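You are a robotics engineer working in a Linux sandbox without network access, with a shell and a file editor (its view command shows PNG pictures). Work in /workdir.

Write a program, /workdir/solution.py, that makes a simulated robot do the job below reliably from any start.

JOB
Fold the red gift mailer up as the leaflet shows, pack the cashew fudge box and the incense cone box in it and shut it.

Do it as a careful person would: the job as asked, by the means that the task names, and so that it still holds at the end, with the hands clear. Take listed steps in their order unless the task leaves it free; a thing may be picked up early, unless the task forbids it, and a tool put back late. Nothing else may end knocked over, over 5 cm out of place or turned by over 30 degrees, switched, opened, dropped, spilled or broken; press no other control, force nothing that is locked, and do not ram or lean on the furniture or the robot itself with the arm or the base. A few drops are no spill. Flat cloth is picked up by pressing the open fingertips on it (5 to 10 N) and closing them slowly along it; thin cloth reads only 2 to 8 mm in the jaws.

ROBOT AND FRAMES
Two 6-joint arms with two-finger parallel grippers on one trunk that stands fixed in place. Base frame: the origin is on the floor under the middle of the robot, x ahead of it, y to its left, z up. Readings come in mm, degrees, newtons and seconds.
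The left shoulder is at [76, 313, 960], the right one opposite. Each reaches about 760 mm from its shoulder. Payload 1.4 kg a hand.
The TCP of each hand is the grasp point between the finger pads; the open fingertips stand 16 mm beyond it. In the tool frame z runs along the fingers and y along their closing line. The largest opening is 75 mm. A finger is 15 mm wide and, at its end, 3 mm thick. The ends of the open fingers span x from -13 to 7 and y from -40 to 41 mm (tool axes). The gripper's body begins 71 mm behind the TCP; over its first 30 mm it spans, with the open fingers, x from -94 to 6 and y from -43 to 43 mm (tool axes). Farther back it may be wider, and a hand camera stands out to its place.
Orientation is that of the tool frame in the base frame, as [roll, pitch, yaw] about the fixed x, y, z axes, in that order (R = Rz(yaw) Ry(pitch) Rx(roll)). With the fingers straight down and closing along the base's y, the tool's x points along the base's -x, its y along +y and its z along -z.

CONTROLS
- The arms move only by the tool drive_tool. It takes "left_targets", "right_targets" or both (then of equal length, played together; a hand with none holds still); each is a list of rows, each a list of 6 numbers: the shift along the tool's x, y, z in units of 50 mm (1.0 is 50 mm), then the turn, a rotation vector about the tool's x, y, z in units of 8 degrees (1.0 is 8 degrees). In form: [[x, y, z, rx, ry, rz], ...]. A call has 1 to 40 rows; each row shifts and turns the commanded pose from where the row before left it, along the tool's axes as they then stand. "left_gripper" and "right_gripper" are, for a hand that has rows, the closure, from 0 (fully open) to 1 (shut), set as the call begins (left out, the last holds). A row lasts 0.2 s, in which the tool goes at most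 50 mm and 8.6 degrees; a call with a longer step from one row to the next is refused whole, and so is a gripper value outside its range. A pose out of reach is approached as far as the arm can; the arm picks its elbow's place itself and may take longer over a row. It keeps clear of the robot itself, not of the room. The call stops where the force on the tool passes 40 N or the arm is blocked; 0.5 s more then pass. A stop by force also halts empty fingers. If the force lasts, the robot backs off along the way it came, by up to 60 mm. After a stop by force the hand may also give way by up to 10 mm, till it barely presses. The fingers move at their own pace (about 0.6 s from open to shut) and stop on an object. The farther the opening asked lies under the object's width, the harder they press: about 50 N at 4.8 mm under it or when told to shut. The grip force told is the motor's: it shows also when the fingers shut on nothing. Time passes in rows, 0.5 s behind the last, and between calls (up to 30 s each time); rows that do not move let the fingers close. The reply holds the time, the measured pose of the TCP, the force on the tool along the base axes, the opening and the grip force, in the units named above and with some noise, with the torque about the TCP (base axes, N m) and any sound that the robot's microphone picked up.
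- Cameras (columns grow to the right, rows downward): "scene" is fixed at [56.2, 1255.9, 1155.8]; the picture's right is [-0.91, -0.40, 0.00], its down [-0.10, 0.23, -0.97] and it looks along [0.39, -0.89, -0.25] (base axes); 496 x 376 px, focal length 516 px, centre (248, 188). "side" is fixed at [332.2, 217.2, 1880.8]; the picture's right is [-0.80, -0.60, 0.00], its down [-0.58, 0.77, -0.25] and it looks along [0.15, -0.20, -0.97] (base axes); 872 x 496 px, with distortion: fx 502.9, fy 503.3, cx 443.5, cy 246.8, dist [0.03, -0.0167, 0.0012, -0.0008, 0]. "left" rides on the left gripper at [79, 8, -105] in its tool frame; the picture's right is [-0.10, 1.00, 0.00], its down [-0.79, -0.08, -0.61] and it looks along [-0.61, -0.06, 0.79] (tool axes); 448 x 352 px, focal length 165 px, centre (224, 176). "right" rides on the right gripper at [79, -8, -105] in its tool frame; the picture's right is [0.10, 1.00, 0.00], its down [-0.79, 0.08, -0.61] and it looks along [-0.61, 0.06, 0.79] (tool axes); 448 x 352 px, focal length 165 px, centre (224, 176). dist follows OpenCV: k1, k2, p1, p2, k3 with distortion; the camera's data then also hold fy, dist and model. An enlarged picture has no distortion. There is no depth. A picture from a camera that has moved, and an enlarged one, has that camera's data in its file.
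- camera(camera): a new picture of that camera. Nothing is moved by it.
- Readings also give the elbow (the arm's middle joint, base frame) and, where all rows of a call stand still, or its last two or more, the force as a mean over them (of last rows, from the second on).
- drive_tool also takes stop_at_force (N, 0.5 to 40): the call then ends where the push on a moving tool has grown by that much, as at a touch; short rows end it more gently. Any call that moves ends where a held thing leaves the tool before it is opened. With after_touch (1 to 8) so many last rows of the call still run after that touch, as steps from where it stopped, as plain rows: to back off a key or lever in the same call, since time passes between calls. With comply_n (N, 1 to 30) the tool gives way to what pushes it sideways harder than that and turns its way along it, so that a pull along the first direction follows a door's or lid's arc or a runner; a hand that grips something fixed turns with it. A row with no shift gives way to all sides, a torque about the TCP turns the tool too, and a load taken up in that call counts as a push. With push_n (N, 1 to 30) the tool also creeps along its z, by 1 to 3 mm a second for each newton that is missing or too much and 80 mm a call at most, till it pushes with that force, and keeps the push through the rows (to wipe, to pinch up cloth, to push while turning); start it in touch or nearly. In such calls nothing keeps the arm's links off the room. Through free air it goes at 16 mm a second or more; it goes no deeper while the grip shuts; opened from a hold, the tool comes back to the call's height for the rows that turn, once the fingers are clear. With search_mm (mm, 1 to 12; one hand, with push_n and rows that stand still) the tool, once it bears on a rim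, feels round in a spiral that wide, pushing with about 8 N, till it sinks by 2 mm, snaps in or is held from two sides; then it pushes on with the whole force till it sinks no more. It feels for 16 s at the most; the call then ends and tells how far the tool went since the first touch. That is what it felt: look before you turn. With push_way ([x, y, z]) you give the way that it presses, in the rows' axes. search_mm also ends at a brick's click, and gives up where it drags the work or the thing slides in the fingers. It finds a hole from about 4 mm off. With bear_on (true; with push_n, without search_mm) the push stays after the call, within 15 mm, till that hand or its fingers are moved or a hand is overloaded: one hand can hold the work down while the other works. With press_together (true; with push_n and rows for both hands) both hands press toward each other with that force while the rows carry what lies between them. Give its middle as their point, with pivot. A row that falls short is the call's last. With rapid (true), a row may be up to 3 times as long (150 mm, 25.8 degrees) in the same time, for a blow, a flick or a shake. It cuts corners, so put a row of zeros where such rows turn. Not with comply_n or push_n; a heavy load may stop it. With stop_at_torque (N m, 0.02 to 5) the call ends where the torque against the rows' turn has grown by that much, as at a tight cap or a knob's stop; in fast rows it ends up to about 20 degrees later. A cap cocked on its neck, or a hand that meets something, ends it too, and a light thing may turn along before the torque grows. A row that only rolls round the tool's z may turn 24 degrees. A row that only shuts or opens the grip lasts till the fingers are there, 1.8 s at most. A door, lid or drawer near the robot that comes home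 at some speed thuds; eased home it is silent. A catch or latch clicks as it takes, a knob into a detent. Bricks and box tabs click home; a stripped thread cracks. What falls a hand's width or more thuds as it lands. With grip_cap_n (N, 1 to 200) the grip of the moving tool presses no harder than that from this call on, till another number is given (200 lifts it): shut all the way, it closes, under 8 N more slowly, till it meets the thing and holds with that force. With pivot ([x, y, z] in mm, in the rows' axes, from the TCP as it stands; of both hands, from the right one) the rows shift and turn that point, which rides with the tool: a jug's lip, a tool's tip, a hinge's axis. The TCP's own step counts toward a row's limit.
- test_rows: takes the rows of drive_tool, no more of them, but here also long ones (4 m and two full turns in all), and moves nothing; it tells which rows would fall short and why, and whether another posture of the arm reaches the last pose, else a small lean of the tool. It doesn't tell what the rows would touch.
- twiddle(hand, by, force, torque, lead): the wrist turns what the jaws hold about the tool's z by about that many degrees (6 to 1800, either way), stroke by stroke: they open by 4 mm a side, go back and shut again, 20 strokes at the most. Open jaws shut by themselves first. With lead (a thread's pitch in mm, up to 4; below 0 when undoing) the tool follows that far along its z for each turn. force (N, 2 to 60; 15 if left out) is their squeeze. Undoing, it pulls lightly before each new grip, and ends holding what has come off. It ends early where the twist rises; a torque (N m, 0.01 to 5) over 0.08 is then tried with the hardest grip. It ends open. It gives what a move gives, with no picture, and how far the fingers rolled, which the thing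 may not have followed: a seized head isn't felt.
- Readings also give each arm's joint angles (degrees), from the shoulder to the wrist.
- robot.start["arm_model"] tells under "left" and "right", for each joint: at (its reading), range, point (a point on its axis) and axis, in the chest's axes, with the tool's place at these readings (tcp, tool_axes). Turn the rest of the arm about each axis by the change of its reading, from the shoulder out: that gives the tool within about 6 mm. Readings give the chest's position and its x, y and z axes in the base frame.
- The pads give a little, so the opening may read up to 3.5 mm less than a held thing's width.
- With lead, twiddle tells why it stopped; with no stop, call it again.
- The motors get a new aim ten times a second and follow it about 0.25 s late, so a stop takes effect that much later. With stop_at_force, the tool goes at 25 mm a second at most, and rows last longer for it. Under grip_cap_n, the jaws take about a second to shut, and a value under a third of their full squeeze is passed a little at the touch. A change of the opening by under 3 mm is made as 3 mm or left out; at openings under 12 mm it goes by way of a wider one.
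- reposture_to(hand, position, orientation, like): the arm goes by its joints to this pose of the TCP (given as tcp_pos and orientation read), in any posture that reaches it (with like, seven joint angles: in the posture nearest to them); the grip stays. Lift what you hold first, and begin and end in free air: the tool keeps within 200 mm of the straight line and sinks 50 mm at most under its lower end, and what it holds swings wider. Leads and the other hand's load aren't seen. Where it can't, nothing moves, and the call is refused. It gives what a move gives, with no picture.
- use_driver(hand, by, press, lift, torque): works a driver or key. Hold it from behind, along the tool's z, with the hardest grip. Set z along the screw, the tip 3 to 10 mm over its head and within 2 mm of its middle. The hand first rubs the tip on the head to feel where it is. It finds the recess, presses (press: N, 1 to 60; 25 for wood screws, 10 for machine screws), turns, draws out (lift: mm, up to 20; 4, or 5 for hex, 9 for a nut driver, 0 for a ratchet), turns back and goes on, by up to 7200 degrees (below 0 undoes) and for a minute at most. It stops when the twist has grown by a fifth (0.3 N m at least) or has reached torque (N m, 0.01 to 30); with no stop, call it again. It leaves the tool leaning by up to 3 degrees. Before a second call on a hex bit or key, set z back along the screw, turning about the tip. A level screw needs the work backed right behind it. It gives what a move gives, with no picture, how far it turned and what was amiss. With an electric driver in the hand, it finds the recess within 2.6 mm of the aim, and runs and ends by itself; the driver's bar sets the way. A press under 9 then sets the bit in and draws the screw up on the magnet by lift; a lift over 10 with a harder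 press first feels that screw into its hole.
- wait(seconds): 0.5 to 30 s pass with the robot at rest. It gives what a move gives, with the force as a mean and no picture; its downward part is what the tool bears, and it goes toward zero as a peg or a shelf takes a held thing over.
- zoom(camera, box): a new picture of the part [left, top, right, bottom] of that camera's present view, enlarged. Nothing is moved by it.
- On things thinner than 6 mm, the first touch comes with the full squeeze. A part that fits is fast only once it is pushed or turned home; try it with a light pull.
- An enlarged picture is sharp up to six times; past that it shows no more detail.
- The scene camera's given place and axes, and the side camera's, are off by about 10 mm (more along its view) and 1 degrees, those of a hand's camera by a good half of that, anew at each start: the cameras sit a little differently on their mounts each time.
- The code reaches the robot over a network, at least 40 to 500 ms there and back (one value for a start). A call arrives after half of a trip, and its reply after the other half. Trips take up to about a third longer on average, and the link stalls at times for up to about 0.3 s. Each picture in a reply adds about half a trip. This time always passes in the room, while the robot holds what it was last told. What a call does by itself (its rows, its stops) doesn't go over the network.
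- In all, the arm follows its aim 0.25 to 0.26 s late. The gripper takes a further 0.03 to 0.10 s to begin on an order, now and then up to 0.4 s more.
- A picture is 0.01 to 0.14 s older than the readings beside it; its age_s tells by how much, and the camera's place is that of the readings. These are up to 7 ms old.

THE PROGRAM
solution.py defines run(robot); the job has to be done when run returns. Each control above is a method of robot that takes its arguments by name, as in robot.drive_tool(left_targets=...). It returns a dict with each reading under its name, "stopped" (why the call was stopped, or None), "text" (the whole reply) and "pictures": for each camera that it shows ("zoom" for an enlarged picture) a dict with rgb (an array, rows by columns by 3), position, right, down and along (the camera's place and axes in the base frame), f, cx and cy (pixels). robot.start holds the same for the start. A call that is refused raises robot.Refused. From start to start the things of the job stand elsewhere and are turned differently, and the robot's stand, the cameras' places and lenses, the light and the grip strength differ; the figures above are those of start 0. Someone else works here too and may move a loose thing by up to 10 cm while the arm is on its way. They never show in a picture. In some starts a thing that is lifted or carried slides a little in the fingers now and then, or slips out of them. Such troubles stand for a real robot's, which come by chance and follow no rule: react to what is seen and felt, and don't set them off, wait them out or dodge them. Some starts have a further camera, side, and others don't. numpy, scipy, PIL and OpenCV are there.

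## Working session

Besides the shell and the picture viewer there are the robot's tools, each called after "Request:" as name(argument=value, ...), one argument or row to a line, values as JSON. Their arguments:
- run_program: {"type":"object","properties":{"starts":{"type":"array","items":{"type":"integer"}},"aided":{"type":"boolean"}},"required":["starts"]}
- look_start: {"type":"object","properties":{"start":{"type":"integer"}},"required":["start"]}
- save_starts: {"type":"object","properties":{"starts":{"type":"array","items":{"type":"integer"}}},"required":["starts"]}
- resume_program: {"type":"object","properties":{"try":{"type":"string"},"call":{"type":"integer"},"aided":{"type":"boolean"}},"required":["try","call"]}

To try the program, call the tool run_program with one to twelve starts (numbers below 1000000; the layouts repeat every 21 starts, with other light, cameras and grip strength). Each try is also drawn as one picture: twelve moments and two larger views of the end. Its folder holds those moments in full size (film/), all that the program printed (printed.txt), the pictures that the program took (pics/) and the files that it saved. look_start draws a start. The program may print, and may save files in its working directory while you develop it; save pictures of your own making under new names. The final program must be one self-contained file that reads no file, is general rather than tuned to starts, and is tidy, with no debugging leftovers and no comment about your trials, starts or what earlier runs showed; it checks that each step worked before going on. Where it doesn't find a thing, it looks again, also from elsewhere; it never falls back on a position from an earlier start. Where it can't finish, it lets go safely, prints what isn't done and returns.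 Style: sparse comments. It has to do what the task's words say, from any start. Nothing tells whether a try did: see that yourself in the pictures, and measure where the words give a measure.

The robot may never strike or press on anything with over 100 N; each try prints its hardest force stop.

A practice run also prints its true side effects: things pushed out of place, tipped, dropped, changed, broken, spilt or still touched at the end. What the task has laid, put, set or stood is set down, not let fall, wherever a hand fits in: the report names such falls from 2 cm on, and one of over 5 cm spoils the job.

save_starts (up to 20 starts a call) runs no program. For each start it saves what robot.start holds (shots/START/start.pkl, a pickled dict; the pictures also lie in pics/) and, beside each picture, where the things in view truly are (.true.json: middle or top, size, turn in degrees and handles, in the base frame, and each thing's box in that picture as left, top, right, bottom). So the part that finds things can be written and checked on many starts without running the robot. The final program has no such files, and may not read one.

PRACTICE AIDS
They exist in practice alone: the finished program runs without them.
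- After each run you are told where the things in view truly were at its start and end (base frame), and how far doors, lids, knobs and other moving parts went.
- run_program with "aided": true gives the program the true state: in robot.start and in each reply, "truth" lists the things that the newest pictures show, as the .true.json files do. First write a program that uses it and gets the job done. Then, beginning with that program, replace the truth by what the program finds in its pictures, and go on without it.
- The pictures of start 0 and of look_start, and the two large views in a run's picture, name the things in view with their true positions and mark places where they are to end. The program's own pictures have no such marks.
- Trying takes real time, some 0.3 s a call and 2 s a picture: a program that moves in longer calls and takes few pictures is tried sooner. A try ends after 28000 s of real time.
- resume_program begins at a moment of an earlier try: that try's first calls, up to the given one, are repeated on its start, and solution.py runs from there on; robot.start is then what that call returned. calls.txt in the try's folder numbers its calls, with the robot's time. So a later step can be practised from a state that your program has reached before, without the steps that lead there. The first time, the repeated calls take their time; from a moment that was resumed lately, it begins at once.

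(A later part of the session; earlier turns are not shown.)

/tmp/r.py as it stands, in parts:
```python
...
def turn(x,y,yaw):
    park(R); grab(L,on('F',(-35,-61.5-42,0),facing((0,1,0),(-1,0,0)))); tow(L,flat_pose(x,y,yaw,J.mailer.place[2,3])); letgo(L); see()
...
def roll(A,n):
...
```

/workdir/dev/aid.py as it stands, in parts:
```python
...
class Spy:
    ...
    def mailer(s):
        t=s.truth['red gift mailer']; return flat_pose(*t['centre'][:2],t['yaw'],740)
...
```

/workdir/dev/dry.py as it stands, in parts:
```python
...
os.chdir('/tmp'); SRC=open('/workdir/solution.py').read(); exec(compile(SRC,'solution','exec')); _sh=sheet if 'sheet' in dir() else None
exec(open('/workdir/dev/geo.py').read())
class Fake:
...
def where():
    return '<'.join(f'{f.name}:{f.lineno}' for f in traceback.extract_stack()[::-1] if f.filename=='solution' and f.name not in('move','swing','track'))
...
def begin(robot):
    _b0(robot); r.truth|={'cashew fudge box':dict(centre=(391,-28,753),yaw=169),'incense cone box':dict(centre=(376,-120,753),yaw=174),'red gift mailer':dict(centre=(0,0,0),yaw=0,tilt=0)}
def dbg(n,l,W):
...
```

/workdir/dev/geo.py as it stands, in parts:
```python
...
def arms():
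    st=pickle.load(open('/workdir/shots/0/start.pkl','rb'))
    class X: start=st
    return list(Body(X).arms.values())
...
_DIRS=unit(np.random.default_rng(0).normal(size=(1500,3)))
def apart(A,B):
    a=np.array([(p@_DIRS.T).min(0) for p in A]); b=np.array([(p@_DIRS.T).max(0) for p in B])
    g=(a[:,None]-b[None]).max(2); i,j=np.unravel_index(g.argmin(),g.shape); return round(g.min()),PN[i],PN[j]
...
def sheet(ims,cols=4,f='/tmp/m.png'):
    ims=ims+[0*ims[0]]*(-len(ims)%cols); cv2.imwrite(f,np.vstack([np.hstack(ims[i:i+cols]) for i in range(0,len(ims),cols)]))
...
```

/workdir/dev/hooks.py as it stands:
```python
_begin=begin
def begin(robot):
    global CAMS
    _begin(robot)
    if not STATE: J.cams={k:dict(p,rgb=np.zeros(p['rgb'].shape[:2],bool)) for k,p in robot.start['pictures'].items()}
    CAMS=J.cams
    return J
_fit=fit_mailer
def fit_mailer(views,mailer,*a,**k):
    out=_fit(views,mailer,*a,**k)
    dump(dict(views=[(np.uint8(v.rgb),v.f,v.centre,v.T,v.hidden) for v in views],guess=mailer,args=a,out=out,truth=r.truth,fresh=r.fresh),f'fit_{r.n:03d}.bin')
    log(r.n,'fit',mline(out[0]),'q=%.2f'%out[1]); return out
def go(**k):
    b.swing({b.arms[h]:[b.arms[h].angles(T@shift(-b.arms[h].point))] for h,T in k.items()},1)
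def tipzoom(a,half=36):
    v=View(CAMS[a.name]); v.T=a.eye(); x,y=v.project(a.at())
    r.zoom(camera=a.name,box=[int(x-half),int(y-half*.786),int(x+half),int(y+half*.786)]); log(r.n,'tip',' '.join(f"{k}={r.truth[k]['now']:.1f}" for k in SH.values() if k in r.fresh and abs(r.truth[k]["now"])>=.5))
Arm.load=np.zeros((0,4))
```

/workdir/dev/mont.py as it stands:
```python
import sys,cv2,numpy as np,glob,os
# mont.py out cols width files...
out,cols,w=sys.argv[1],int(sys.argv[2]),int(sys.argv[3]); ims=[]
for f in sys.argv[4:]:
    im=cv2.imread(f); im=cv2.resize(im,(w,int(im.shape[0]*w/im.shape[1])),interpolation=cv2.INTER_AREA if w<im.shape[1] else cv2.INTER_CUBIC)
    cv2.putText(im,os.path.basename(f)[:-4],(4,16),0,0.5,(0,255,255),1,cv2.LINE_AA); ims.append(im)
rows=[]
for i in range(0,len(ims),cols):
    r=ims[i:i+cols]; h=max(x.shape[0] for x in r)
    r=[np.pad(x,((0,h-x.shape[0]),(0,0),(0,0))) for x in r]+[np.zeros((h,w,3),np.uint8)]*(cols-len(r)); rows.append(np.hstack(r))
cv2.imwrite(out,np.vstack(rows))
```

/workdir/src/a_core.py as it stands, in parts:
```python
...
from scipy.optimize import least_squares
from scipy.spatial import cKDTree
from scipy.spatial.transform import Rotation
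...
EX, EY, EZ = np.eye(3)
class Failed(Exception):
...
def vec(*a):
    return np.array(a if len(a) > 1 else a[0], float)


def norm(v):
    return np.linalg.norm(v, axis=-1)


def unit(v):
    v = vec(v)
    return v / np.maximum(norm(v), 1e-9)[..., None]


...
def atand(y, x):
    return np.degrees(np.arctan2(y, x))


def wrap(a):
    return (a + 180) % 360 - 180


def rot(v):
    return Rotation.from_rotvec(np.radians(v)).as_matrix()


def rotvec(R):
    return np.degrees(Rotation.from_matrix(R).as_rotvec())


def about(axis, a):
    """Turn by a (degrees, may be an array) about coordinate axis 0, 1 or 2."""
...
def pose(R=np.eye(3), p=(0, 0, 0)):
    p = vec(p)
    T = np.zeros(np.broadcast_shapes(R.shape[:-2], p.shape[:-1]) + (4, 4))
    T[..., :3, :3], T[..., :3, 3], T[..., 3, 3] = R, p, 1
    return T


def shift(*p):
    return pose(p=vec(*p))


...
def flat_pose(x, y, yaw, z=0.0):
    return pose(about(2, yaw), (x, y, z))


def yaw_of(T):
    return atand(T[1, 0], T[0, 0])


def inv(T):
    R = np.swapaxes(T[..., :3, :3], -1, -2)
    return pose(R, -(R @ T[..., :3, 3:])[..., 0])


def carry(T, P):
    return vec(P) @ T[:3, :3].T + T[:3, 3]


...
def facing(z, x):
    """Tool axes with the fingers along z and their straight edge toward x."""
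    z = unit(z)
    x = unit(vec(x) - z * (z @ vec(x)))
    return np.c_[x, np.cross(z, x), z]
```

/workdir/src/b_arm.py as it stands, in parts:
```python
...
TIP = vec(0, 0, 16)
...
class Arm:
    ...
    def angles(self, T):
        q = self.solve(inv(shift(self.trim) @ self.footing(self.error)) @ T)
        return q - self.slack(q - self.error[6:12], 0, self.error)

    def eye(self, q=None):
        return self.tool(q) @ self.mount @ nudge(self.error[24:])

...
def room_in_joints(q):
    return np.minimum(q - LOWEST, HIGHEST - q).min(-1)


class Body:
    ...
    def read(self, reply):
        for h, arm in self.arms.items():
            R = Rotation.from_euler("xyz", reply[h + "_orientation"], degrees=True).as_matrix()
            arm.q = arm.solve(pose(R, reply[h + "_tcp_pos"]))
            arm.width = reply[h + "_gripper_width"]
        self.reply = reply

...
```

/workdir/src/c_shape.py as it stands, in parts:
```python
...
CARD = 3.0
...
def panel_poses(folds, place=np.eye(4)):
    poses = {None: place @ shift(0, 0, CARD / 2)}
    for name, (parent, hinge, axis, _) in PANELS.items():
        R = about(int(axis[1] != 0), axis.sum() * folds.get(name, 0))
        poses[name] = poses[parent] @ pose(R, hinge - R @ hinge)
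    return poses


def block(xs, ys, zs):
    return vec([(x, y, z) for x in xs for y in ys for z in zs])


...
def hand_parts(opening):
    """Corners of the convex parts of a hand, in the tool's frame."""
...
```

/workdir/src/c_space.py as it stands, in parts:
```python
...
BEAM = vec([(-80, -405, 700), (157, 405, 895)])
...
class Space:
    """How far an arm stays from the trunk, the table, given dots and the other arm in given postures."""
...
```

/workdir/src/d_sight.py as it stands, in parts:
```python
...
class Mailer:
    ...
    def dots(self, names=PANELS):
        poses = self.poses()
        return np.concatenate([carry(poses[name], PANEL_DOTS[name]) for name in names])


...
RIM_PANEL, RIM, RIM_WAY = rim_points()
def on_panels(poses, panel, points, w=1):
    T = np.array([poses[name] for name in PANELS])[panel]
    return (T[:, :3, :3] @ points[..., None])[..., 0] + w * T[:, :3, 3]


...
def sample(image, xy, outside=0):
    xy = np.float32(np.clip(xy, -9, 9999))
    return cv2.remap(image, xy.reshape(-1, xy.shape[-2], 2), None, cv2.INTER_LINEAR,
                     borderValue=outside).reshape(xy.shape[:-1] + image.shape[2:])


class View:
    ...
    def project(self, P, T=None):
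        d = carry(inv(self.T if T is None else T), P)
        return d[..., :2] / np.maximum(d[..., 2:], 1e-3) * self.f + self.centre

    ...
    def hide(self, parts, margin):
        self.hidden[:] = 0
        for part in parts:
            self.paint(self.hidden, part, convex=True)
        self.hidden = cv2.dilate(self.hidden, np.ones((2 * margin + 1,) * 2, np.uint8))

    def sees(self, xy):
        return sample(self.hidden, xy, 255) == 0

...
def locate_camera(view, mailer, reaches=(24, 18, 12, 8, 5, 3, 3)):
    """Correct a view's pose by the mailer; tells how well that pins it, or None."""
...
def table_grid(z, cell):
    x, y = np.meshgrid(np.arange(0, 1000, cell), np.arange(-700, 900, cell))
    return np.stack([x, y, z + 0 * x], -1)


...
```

```bash
cd /workdir && python3 - <<'E'
import json,glob,numpy as np
d=json.load(open('shots/13/pics/000_side.true.json')); print(d.keys())
for s in range(20):
    T={}
    for f in glob.glob(f'shots/{s}/pics/*.true.json'):
        d=json.load(open(f))
        for t in d[[k for k in d if isinstance(d[k],list)][0]]: T[t['name']]=t
    if s==13: print({k:v for k,v in T.items() if 'mailer' not in k})
    try:
        t=T['gold gift tray']; a=T['cashew fudge box']; b=T['incense cone box']; k='centre' if 'centre' in t else 'middle'
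        A,B,C=[np.array(x[k][:2]) for x in(a,b,t)]; print(s,((A+B)/2-C),round(np.linalg.norm(A-B)),round((np.degrees(np.arctan2(*(A-B)[::-1]))-t['yaw'])%180-90),[round((x['yaw']-t['yaw']+90)%180-90) for x in(a,b)],[(n,v[k][:2],v['yaw']) for n,v in T.items() if 'leaf' in n])
    except Exception as e: print(s,e)
E
python3 dev/mont.py /tmp/m.png 4 400 $(ls runs/019_start1/pics/*.png | grep -v 000_ | head -2) $(ls runs/019_start14/pics/*.png | grep -v 000_ | head -2) $(ls runs/019_start9/pics/*.png | grep -v 000_ | head -2) $(ls runs/020_start11/pics/*.png | grep -v 000_ | head -2) shots/{1,2,3,4,5,6,7,8}/pics/000_scene.png
```

```text
dict_keys(['time_s', 'things'])
0 [1.5 0. ] 93 0 [-2, 3] []
1 'gold gift tray'
2 [ 1.5 -1. ] 93 0 [-2, 3] []
3 [ 1.5 -0.5] 92 -1 [-2, 3] []
4 [0.  1.5] 93 -1 [-2, 3] []
5 [0.5 1. ] 93 0 [-2, 3] []
6 'gold gift tray'
7 'gold gift tray'
8 [1.5 0. ] 93 0 [-2, 3] []
9 'gold gift tray'
10 [-2.  0.] 93 0 [-2, 3] []
11 [1. 0.] 93 0 [-2, 3] []
12 [-1.   0.5] 94 0 [-2, 3] []
{'cashew fudge box': {'name': 'cashew fudge box', 'centre': [458.0, -155.0, 753.0], 'size': [115.0, 52.0, 18.0], 'yaw': 61.0, 'tilt': 0, 'foot_top_z': [744.0, 762.0], 'box': [45, 174, 103, 205]}, 'incense cone box': {'name': 'incense cone box', 'centre': [376.0, -112.0, 752.0], 'size': [100.0, 40.0, 17.0], 'yaw': 66.0, 'tilt': 0, 'foot_top_z': [744.0, 761.0], 'box': [37, 147, 97, 176]}}
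13 'gold gift tray'
14 [-1.5  0. ] 93 0 [-2, 3] []
15 [ 1. -1.] 93 -1 [-2, 3] []
16 'gold gift tray'
17 'gold gift tray'
18 [2.  0.5] 92 0 [-2, 3] []
19 'gold gift tray'
```

View /tmp/m.png

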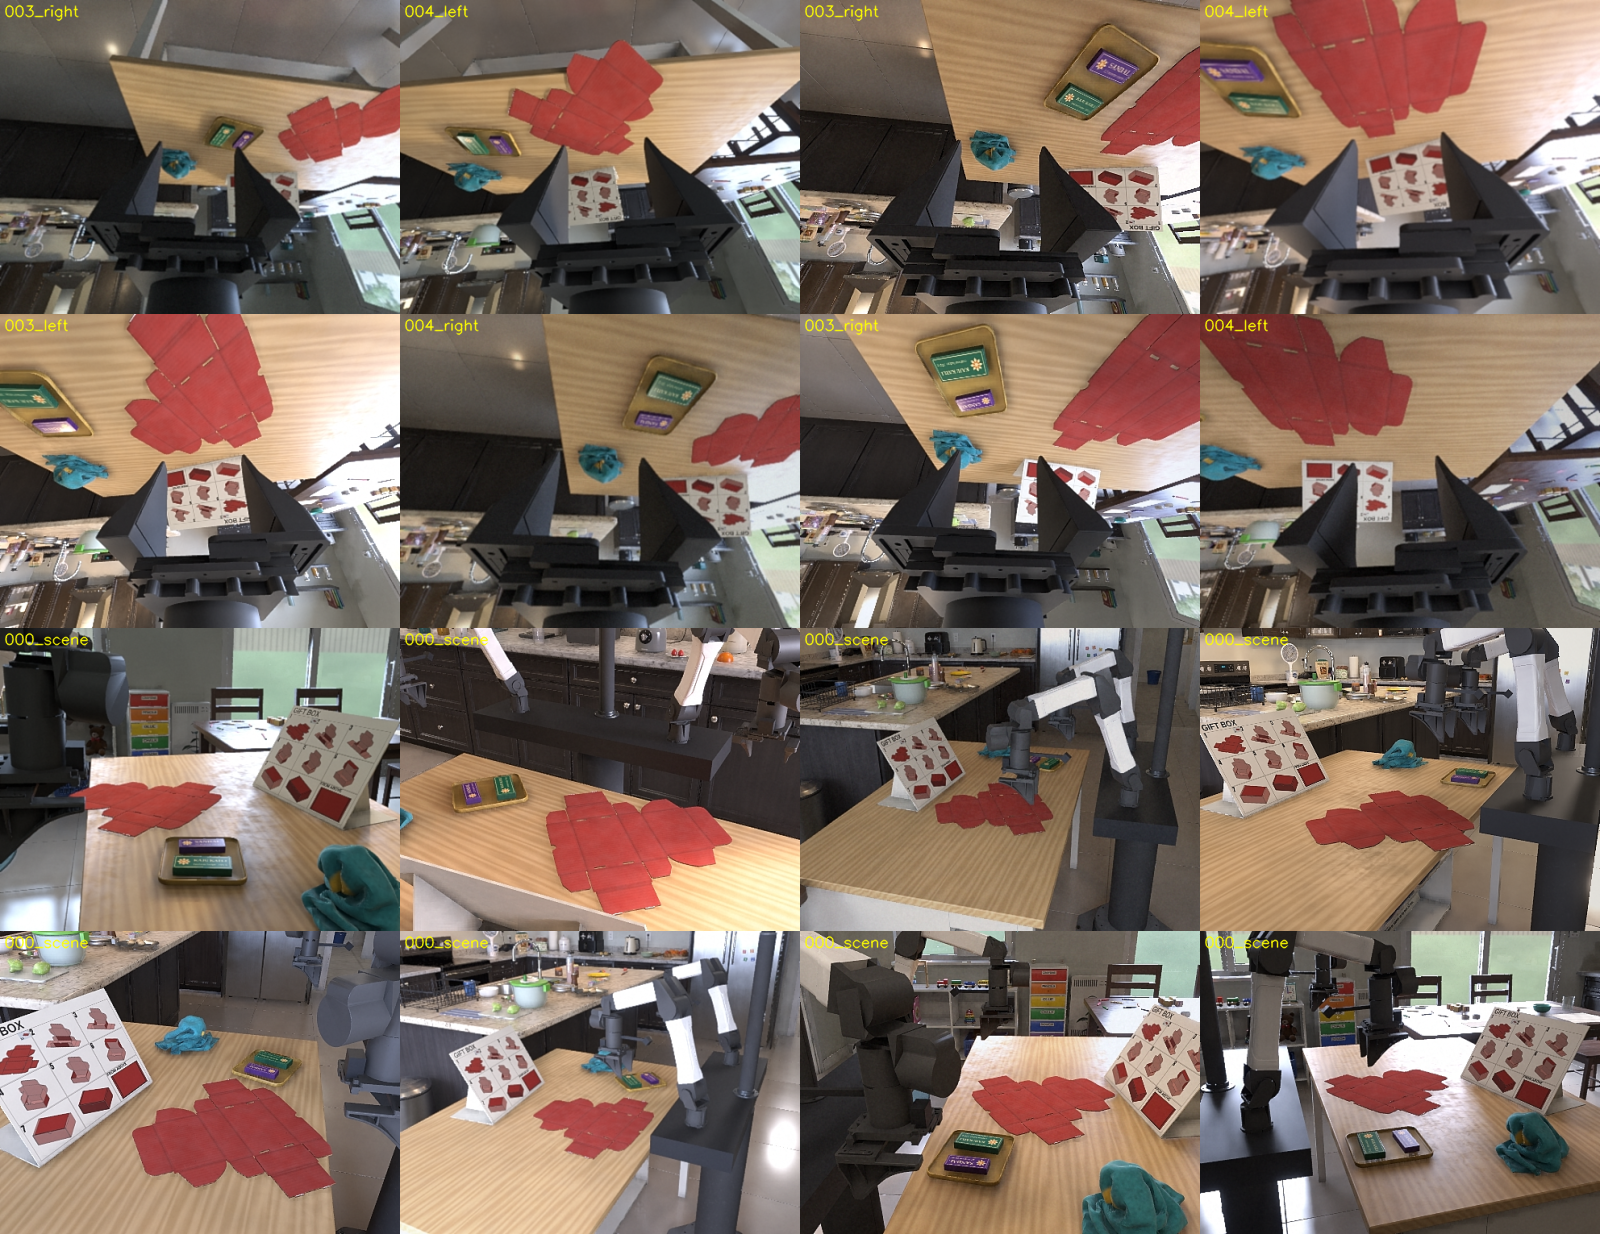

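```bash
cd /workdir && mkdir -p old && cp -r src old/src1 && cp dev/hooks.py dev/dry.py old/ && cat > src/e_table.py <<'E'


# --------------------------------------------------------------- the table

GOODS = {"cashew fudge box": (115, 52, 18), "incense cone box": (100, 40, 17)}


def likeness(rgb, name):
    """Positive on a box's own colour, negative on wood, brass and red card, nothing on glare."""
    r, g, b = np.moveaxis(rgb / (rgb.sum(-1, keepdims=True) + 30), -1, 0)
    green, purple = (g > r + 0.06) & (g > 1.12 * b), (b > g + 0.08) & (r > g + 0.02)
    own, other = (green, purple) if "fudge" in name else (purple, green)
    return np.float32(np.where(own, 1, -0.6 * (other | (r > b + 0.1) | (b > r + 0.1))))


def box_fit(views, evidence, corners):
    """How much more the inside of a box's outline looks like it than the outside."""
    scores = [np.zeros(8)]
    for view, image in zip(views, evidence):
        hull = cv2.convexHull(np.float32(view.project(corners)))[:, 0]
        side = np.roll(hull, -1, 0) - hull
        length = norm(side)
        s = np.linspace(0, length.sum(), 48, endpoint=False)
        k = np.searchsorted(length.cumsum(), s, "right")
        x = hull[k] + unit(side[k]) * (s - length.cumsum()[k] + length[k])[:, None]
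        across = unit(side[k])[:, None, ::-1] * (1, -1) * (vec(1, 2, 4, 7) * max(length.sum() / 330, 0.4))[:, None]
        step = sample(image, x[:, None] - across) - sample(image, x[:, None] + across)
        scores.append(step.mean(1)[view.sees(x)] / 1.6)
    return np.concatenate(scores).mean()


def find_box(views, name, table):
    """The place of a box's underside and its size as it lies, or None."""
    evidence = [likeness(view.rgb, name) * (view.hidden == 0) for view in views]
    length, width, height = GOODS[name]
    grid = table_grid(table + 18, 4)[:, 40:190]
    plan = sum(sample(image, view.project(grid)) for view, image in zip(views, evidence))
    rough = (-np.inf,)
    for yaw in range(0, 180, 12):
        shape = np.zeros((33, 33), np.float32)
        cv2.fillPoly(shape, [np.int32(8 * cv2.boxPoints(((16, 16), (length / 4, width / 4), yaw)))], 1, shift=3)
        score = cv2.filter2D(np.float32(np.maximum(plan, -0.3)), -1, shape / shape.sum())
        rough = max(rough, (score.max(), *grid.reshape(-1, 3)[score.argmax(), :2], yaw))
    best, found = 0.3, None
    for size in (vec(length, width, height), vec(length, height, width)):
        corners = block((-.5, .5), (-.5, .5), (0, 1)) * size
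        x, score = climb(lambda x: box_fit(views, evidence, carry(flat_pose(*x, table + 3), corners)),
                         vec(rough[1:]), (6, 3, 1.5, 0.7))
        if score > best:
            best, found = score + 0.05, (flat_pose(*x, table + 3), size)
    return found


class Table:
    """Where the table's near edge runs and what stands on it."""

    CELL = 5

    def __init__(self, views, blank):
        self.z = blank.place[2, 3]
        grid = table_grid(self.z, self.CELL)
        x, y = grid[..., 0], grid[..., 1]
        under = np.zeros(x.shape, np.uint8)
        under[self.index(blank.dots())] = 1
        under = cv2.dilate(under, np.ones((5, 5), np.uint8)) > 0
        looks, wood = np.zeros((2,) + x.shape)
        for view in views:
            xy = view.project(grid)
            rgb, seen = sample(view.rgb, xy), view.sees(xy) & ~under
            warmth = rgb @ (1, 0, -1) / (rgb.sum(-1) + 10)
            middle = seen & (np.abs(x - 510) < 170) & (np.abs(y - 100) < 500)
            if middle.sum() > 500:
                looks += seen
                wood += seen & (warmth > 0.5 * np.median(warmth[middle]))
        band = np.abs(y[:, 0] - 200) < 350
        gain = (looks - 2 * wood)[band, :420 // self.CELL].sum(0).cumsum()
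        self.edge = max(240, self.CELL * (gain.argmax() + 0.5))
        taken = np.where(looks > 0, wood < 0.3 * looks, (x > Space.FAR) & ~under) & (x > self.edge + 40)
        self.taken = cv2.morphologyEx(np.uint8(taken), cv2.MORPH_OPEN, np.ones((3, 3), np.uint8))
        self.field = distance_transform_edt(1 - self.taken, self.CELL)

    def index(self, P):
        cell = np.rint((np.clip(P[..., :2], (0, -700), (995, 895)) + (0, 700)) / self.CELL).astype(int)
        return cell[..., 1], cell[..., 0]

    def mark_tray(self, a, b):
        """The tray lies round the two boxes at a and b."""
        tray = ((a + b)[:2] / 2 + (0, 700)) / self.CELL, vec(200, 170) / self.CELL, atand(*(b - a)[1::-1])
        taken = cv2.fillPoly(self.taken.copy(), [np.int32(8 * cv2.boxPoints(tray))], 1, shift=3)
        self.field = distance_transform_edt(1 - taken, self.CELL)

    def room(self, P):
        return self.field[self.index(P)].min(-1)

    def spot(self, mailer, wish):
        """The free place nearest to the wished one where the mailer stands on the table."""
        place = flat_pose(*wish, self.z)
        steps = block(range(-30, 90, 3), range(-60, 120, 3), [0])[:, None]
        rim = on_panels(panel_poses(mailer.folds, place), RIM_PANEL, RIM)
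        feet = carry(place, block((-75, 75), (-61.5, 61.5), [0])) + steps
        lack = (np.maximum(18 - self.room(rim[rim[:, 2] < self.z + 32] + steps), 0)
                + np.maximum(self.edge + 10 - feet[..., 0].min(1), 0))
        return shift(steps[(norm(steps[:, 0]) + 8 * lack).argmin(), 0]) @ place


# Where open fingertips may press to slide the flat blank: place, bearing, least way (mm) per degree of turn.
PADS = [(-135, 0, 0, 2), (135, 0, 0, 2), (-204, 0, 0, 1.8), (204, 0, 0, 1.8),
        (0, -88, 90, 4.3), (0, 93, 90, 4.3), (0, 272, 90, 3.2)]


def plan_slide(arm, table, start, goal):
    """The first leg of a way for the flat blank: the places it passes and where the hand presses on it."""
    def places(x):
        return pose(about(2, x[..., 2]), x * (1, 1, 0) + table.z * EZ)

    def spread(T, P):
        return vec(P) @ np.swapaxes(T[..., :3, :3], -1, -2) + T[..., None, :3, 3]

    def room(T):
        rim = spread(T, RIM[::7])
        return np.min([table.room(rim), rim[..., 0].min(-1) - 100,
                       spread(T, [(0, 65, 0)])[..., 0, 0] - table.edge - 50], 0)

    end = vec(*goal[:2, 3], yaw_of(goal))
    begin = vec(*start[:2, 3], end[2] + wrap(yaw_of(start) - end[2]))
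    turns = sorted((begin[2], end[2]))
    nodes = np.random.default_rng(0).uniform((330, 110, turns[0] - 5), (540, 400, turns[1] + 5), (600, 3))
    nodes = np.r_[[begin, end], nodes[room(places(nodes)) > 22][:36]]
    legs = places(np.linspace(nodes[:, None] + 0 * nodes, nodes, 11, axis=2))
    free = room(legs)
    tight = np.maximum(np.minimum(22, np.minimum(free[..., :1] + np.arange(-4, 40, 4), free[..., -1:] - 4)) - free, 0)
    pads = vec([pose(lean(0, 0, edge + half), (u, v, CARD)) for u, v, edge, _ in PADS for half in (0, 180)])
    hands = legs[:, :, None, ::2] @ pads[:, None]
    steps = norm(np.diff(hands[..., :3, 3], axis=-2))
    need = np.abs(nodes[:, None, 2] - nodes[:, 2])[..., None] / 5 * np.repeat(vec(PADS)[:, 3], 2)
    fit = ((room_in_joints(arm.angles(hands @ shift(-TIP))) > 10) & (hands[..., 0, 3] > table.edge + 45)
           & (spread(hands, block((-96, 102), (-30, 30), [0]))[..., 0].min(-1) > BEAM[1, 0] + 25)).all(-1)
    costs = np.where(fit, 200 + steps.sum(-1) + 150 * (need / (steps.min(-1) + 0.5)) ** 3, np.inf)
    total, before = dijkstra((costs.min(-1) + 6 * tight.max(-1) ** 2).T, indices=1, return_predecessors=True)
    if total[0] > 3500:
        raise Failed("no free way for the blank")
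    return legs[0, before[0]], pads[costs[0, before[0]].argmin()]
E
python3 - <<'E'
import re
p='/workdir/src/a_core.py'; s=open(p).read()
s=s.replace("from scipy.spatial import cKDTree","from scipy.sparse.csgraph import dijkstra\nfrom scipy.spatial import cKDTree")
s+='''

def lean(x, y, edge):
    """Tool axes: fingers down, their ends tilted toward x and y, their straight edge facing a bearing."""
    return rot((y, -x, 0)) @ about(2, edge) @ facing(-EZ, EX)


def apart(S, T):
    """How far the corners of a thing of the mailer's size lie apart between two places."""
    return norm(S[:3, 3] - T[:3, 3]) + 2 * norm(rotvec(S[:3, :3].T @ T[:3, :3]))


def climb(score, x, steps):
    """Pattern search for the highest score."""
    best = score(x)
    for step in steps:
        for _ in range(8):
            tries = x + step * np.r_[np.eye(len(x)), -np.eye(len(x))]
            scores = [score(t) for t in tries]
            if max(scores) <= best:
                break
            x, best = tries[np.argmax(scores)], max(scores)
    return x, best
'''
open(p,'w').write(s)
E
sed -i 's/def apart(/def armgap(/' dev/geo.py
cat > dev/t_table.py <<'E'
import pickle,glob,json,time,sys
exec(''.join(open(f).read() for f in sorted(glob.glob('/workdir/src/[abcde]*.py')))); exec(open('/workdir/dev/geo.py').read())
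L,R=arms(); ims=[]
for d in sorted(glob.glob('/workdir/runs/019*')+glob.glob('/workdir/runs/02[01]*')+['/workdir/runs/008_start15']):
    s=int(d.split('start')[1])%21; T={}
    for f in glob.glob(f'/workdir/shots/{s}/pics/*.true.json'): T|={t['name']:t for t in json.load(open(f))['things']}
    t=T['red gift mailer']; M=Mailer(flat_pose(*t['centre'][:2],t['yaw'],740)); V=[]
    for f in sorted(glob.glob(d+'/pics/*_left.png')+glob.glob(d+'/pics/*_right.png'))[2:24]:
        v=View(dict(json.load(open(f[:-3]+'json')),rgb=cv2.imread(f)[...,::-1])); a=L if 'left' in f else R
        v.hide([carry(v.T@inv(a.mount),p) for p in hand_parts(75)[:-2]],12)
        if locate_camera(v,M) is not None: V.append(v)
    t0=time.time(); G=Table(V,M); t1=time.time(); B=[find_box(V[:2],n,740) for n in GOODS]; t2=time.time()
    print(s,len(V),G.edge,*[b and ((b[0][:2,3]-T[n]['centre'][:2]),round((yaw_of(b[0])-T[n]['yaw']+90)%180-90),b[1]) for n,b in zip(GOODS,B)])
    if all(B): G.mark_tray(*[b[0][:3,3] for b in B])
    im=cv2.cvtColor(np.uint8(np.clip(G.field*3+60*(G.field>0),0,255)),cv2.COLOR_GRAY2BGR); im[:,int(G.edge/5)]=(255,0,0); goal=G.spot(M,(433,188,-4)); P=M.place
    for i in range(5):
        im[G.index(carry(P,RIM))]=[(0,0,255),(0,160,0),(255,0,255),(0,160,255),(255,128,0)][i]
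        if apart(P,goal)<3: break
        t3=time.time(); leg,pad=plan_slide(L,G,P,goal); P=leg[-1]; print('   ',P[:2,3],round(yaw_of(P)),pad[:2,3],'%.1f %.1f %.1f'%(t1-t0,t2-t1,time.time()-t3))
    ims.append(cv2.resize(np.ascontiguousarray(im.transpose(1,0,2)[::-1,::-1]),None,fx=1.25,fy=1.25))
sheet(ims)
E
python3 dev/t_table.py
```

```text
15 22 240 (array([ -4., -10.]), 0, array([115.,  52.,  18.])) (array([ -1. , -13.5]), 0, array([100.,  40.,  17.]))
    [492.7 167.1] -73 [-204.    0.] 0.1 0.2 0.4
    [433. 188.] -4 [-135.    0.] 0.1 0.2 0.4
1 22 332.5 (array([-2.3, -2.5]), 0, array([115.,  52.,  18.])) (array([ 0.5, -1.2]), 0, array([100.,  40.,  17.]))
    [451.5 166.3] 25 [ 0. 93.] 0.1 0.2 0.4
    [458.1 133.8] 16 [  0. -88.] 0.1 0.2 0.4
    [430. 185.] -4 [  0. 272.] 0.1 0.2 0.4
15 22 240 (array([-0.8, -1. ]), 0, array([115.,  52.,  18.])) (array([-2., -4.]), 0, array([100.,  40.,  17.]))
    [349.9 111.4] -70 [-135.    0.] 0.1 0.2 0.4
    [402.3 234.8] -2 [135.   0.] 0.1 0.2 0.4
    [433. 188.] -4 [  0. -88.] 0.1 0.2 0.4
14 22 240 (array([ 3.5, -1.3]), 0, array([115.,  52.,  18.])) (array([ 2.2, -1.8]), 1, array([100.,  40.,  17.]))
    [421. 188.] -4 [ 0. 93.] 0.1 0.2 0.4
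9 22 240 (array([ 1. , -1.3]), 0, array([115.,  52.,  18.])) (array([2.8, 0.7]), 1, array([100.,  40.,  17.]))
    [405.1 275.7] -103 [135.   0.] 0.1 0.2 0.4
    [332.5 250.1] -88 [135.   0.] 0.1 0.2 0.5
    [402.3 234.8] -2 [135.   0.] 0.1 0.2 0.4
    [433. 188.] -4 [  0. -88.] 0.1 0.2 0.4
15 22 240 (array([-0.8, -1. ]), 0, array([115.,  52.,  18.])) (array([-2., -4.]), 0, array([100.,  40.,  17.]))
    [439.9 135.8] -1 [-135.    0.] 0.1 0.2 0.4
    [451. 182.] -4 [  0. -88.] 0.1 0.2 0.2
11 22 240 (array([ 3.5, -2.7]), 0, array([115.,  52.,  18.])) (array([ 4.5, -1.8]), 1, array([100.,  40.,  17.]))
    [445.7 118. ] -14 [  0. -88.] 0.1 0.2 0.1
    [472. 188.] -4 [-135.    0.] 0.1 0.2 0.1
8 22 247.5 (array([-3.8, -3. ]), -1, array([115.,  52.,  18.])) (array([-1.8, -3.5]), 0, array([100.,  40.,  17.]))
    [433. 188.] -4 [-135.    0.] 0.1 0.2 0.5
7 22 240 (array([-1.8, -0.7]), -1, array([115.,  52.,  18.])) (array([-2. , -2.5]), -1, array([100.,  40.,  17.]))
    [433. 188.] -4 [-135.    0.] 0.1 0.2 0.5
```

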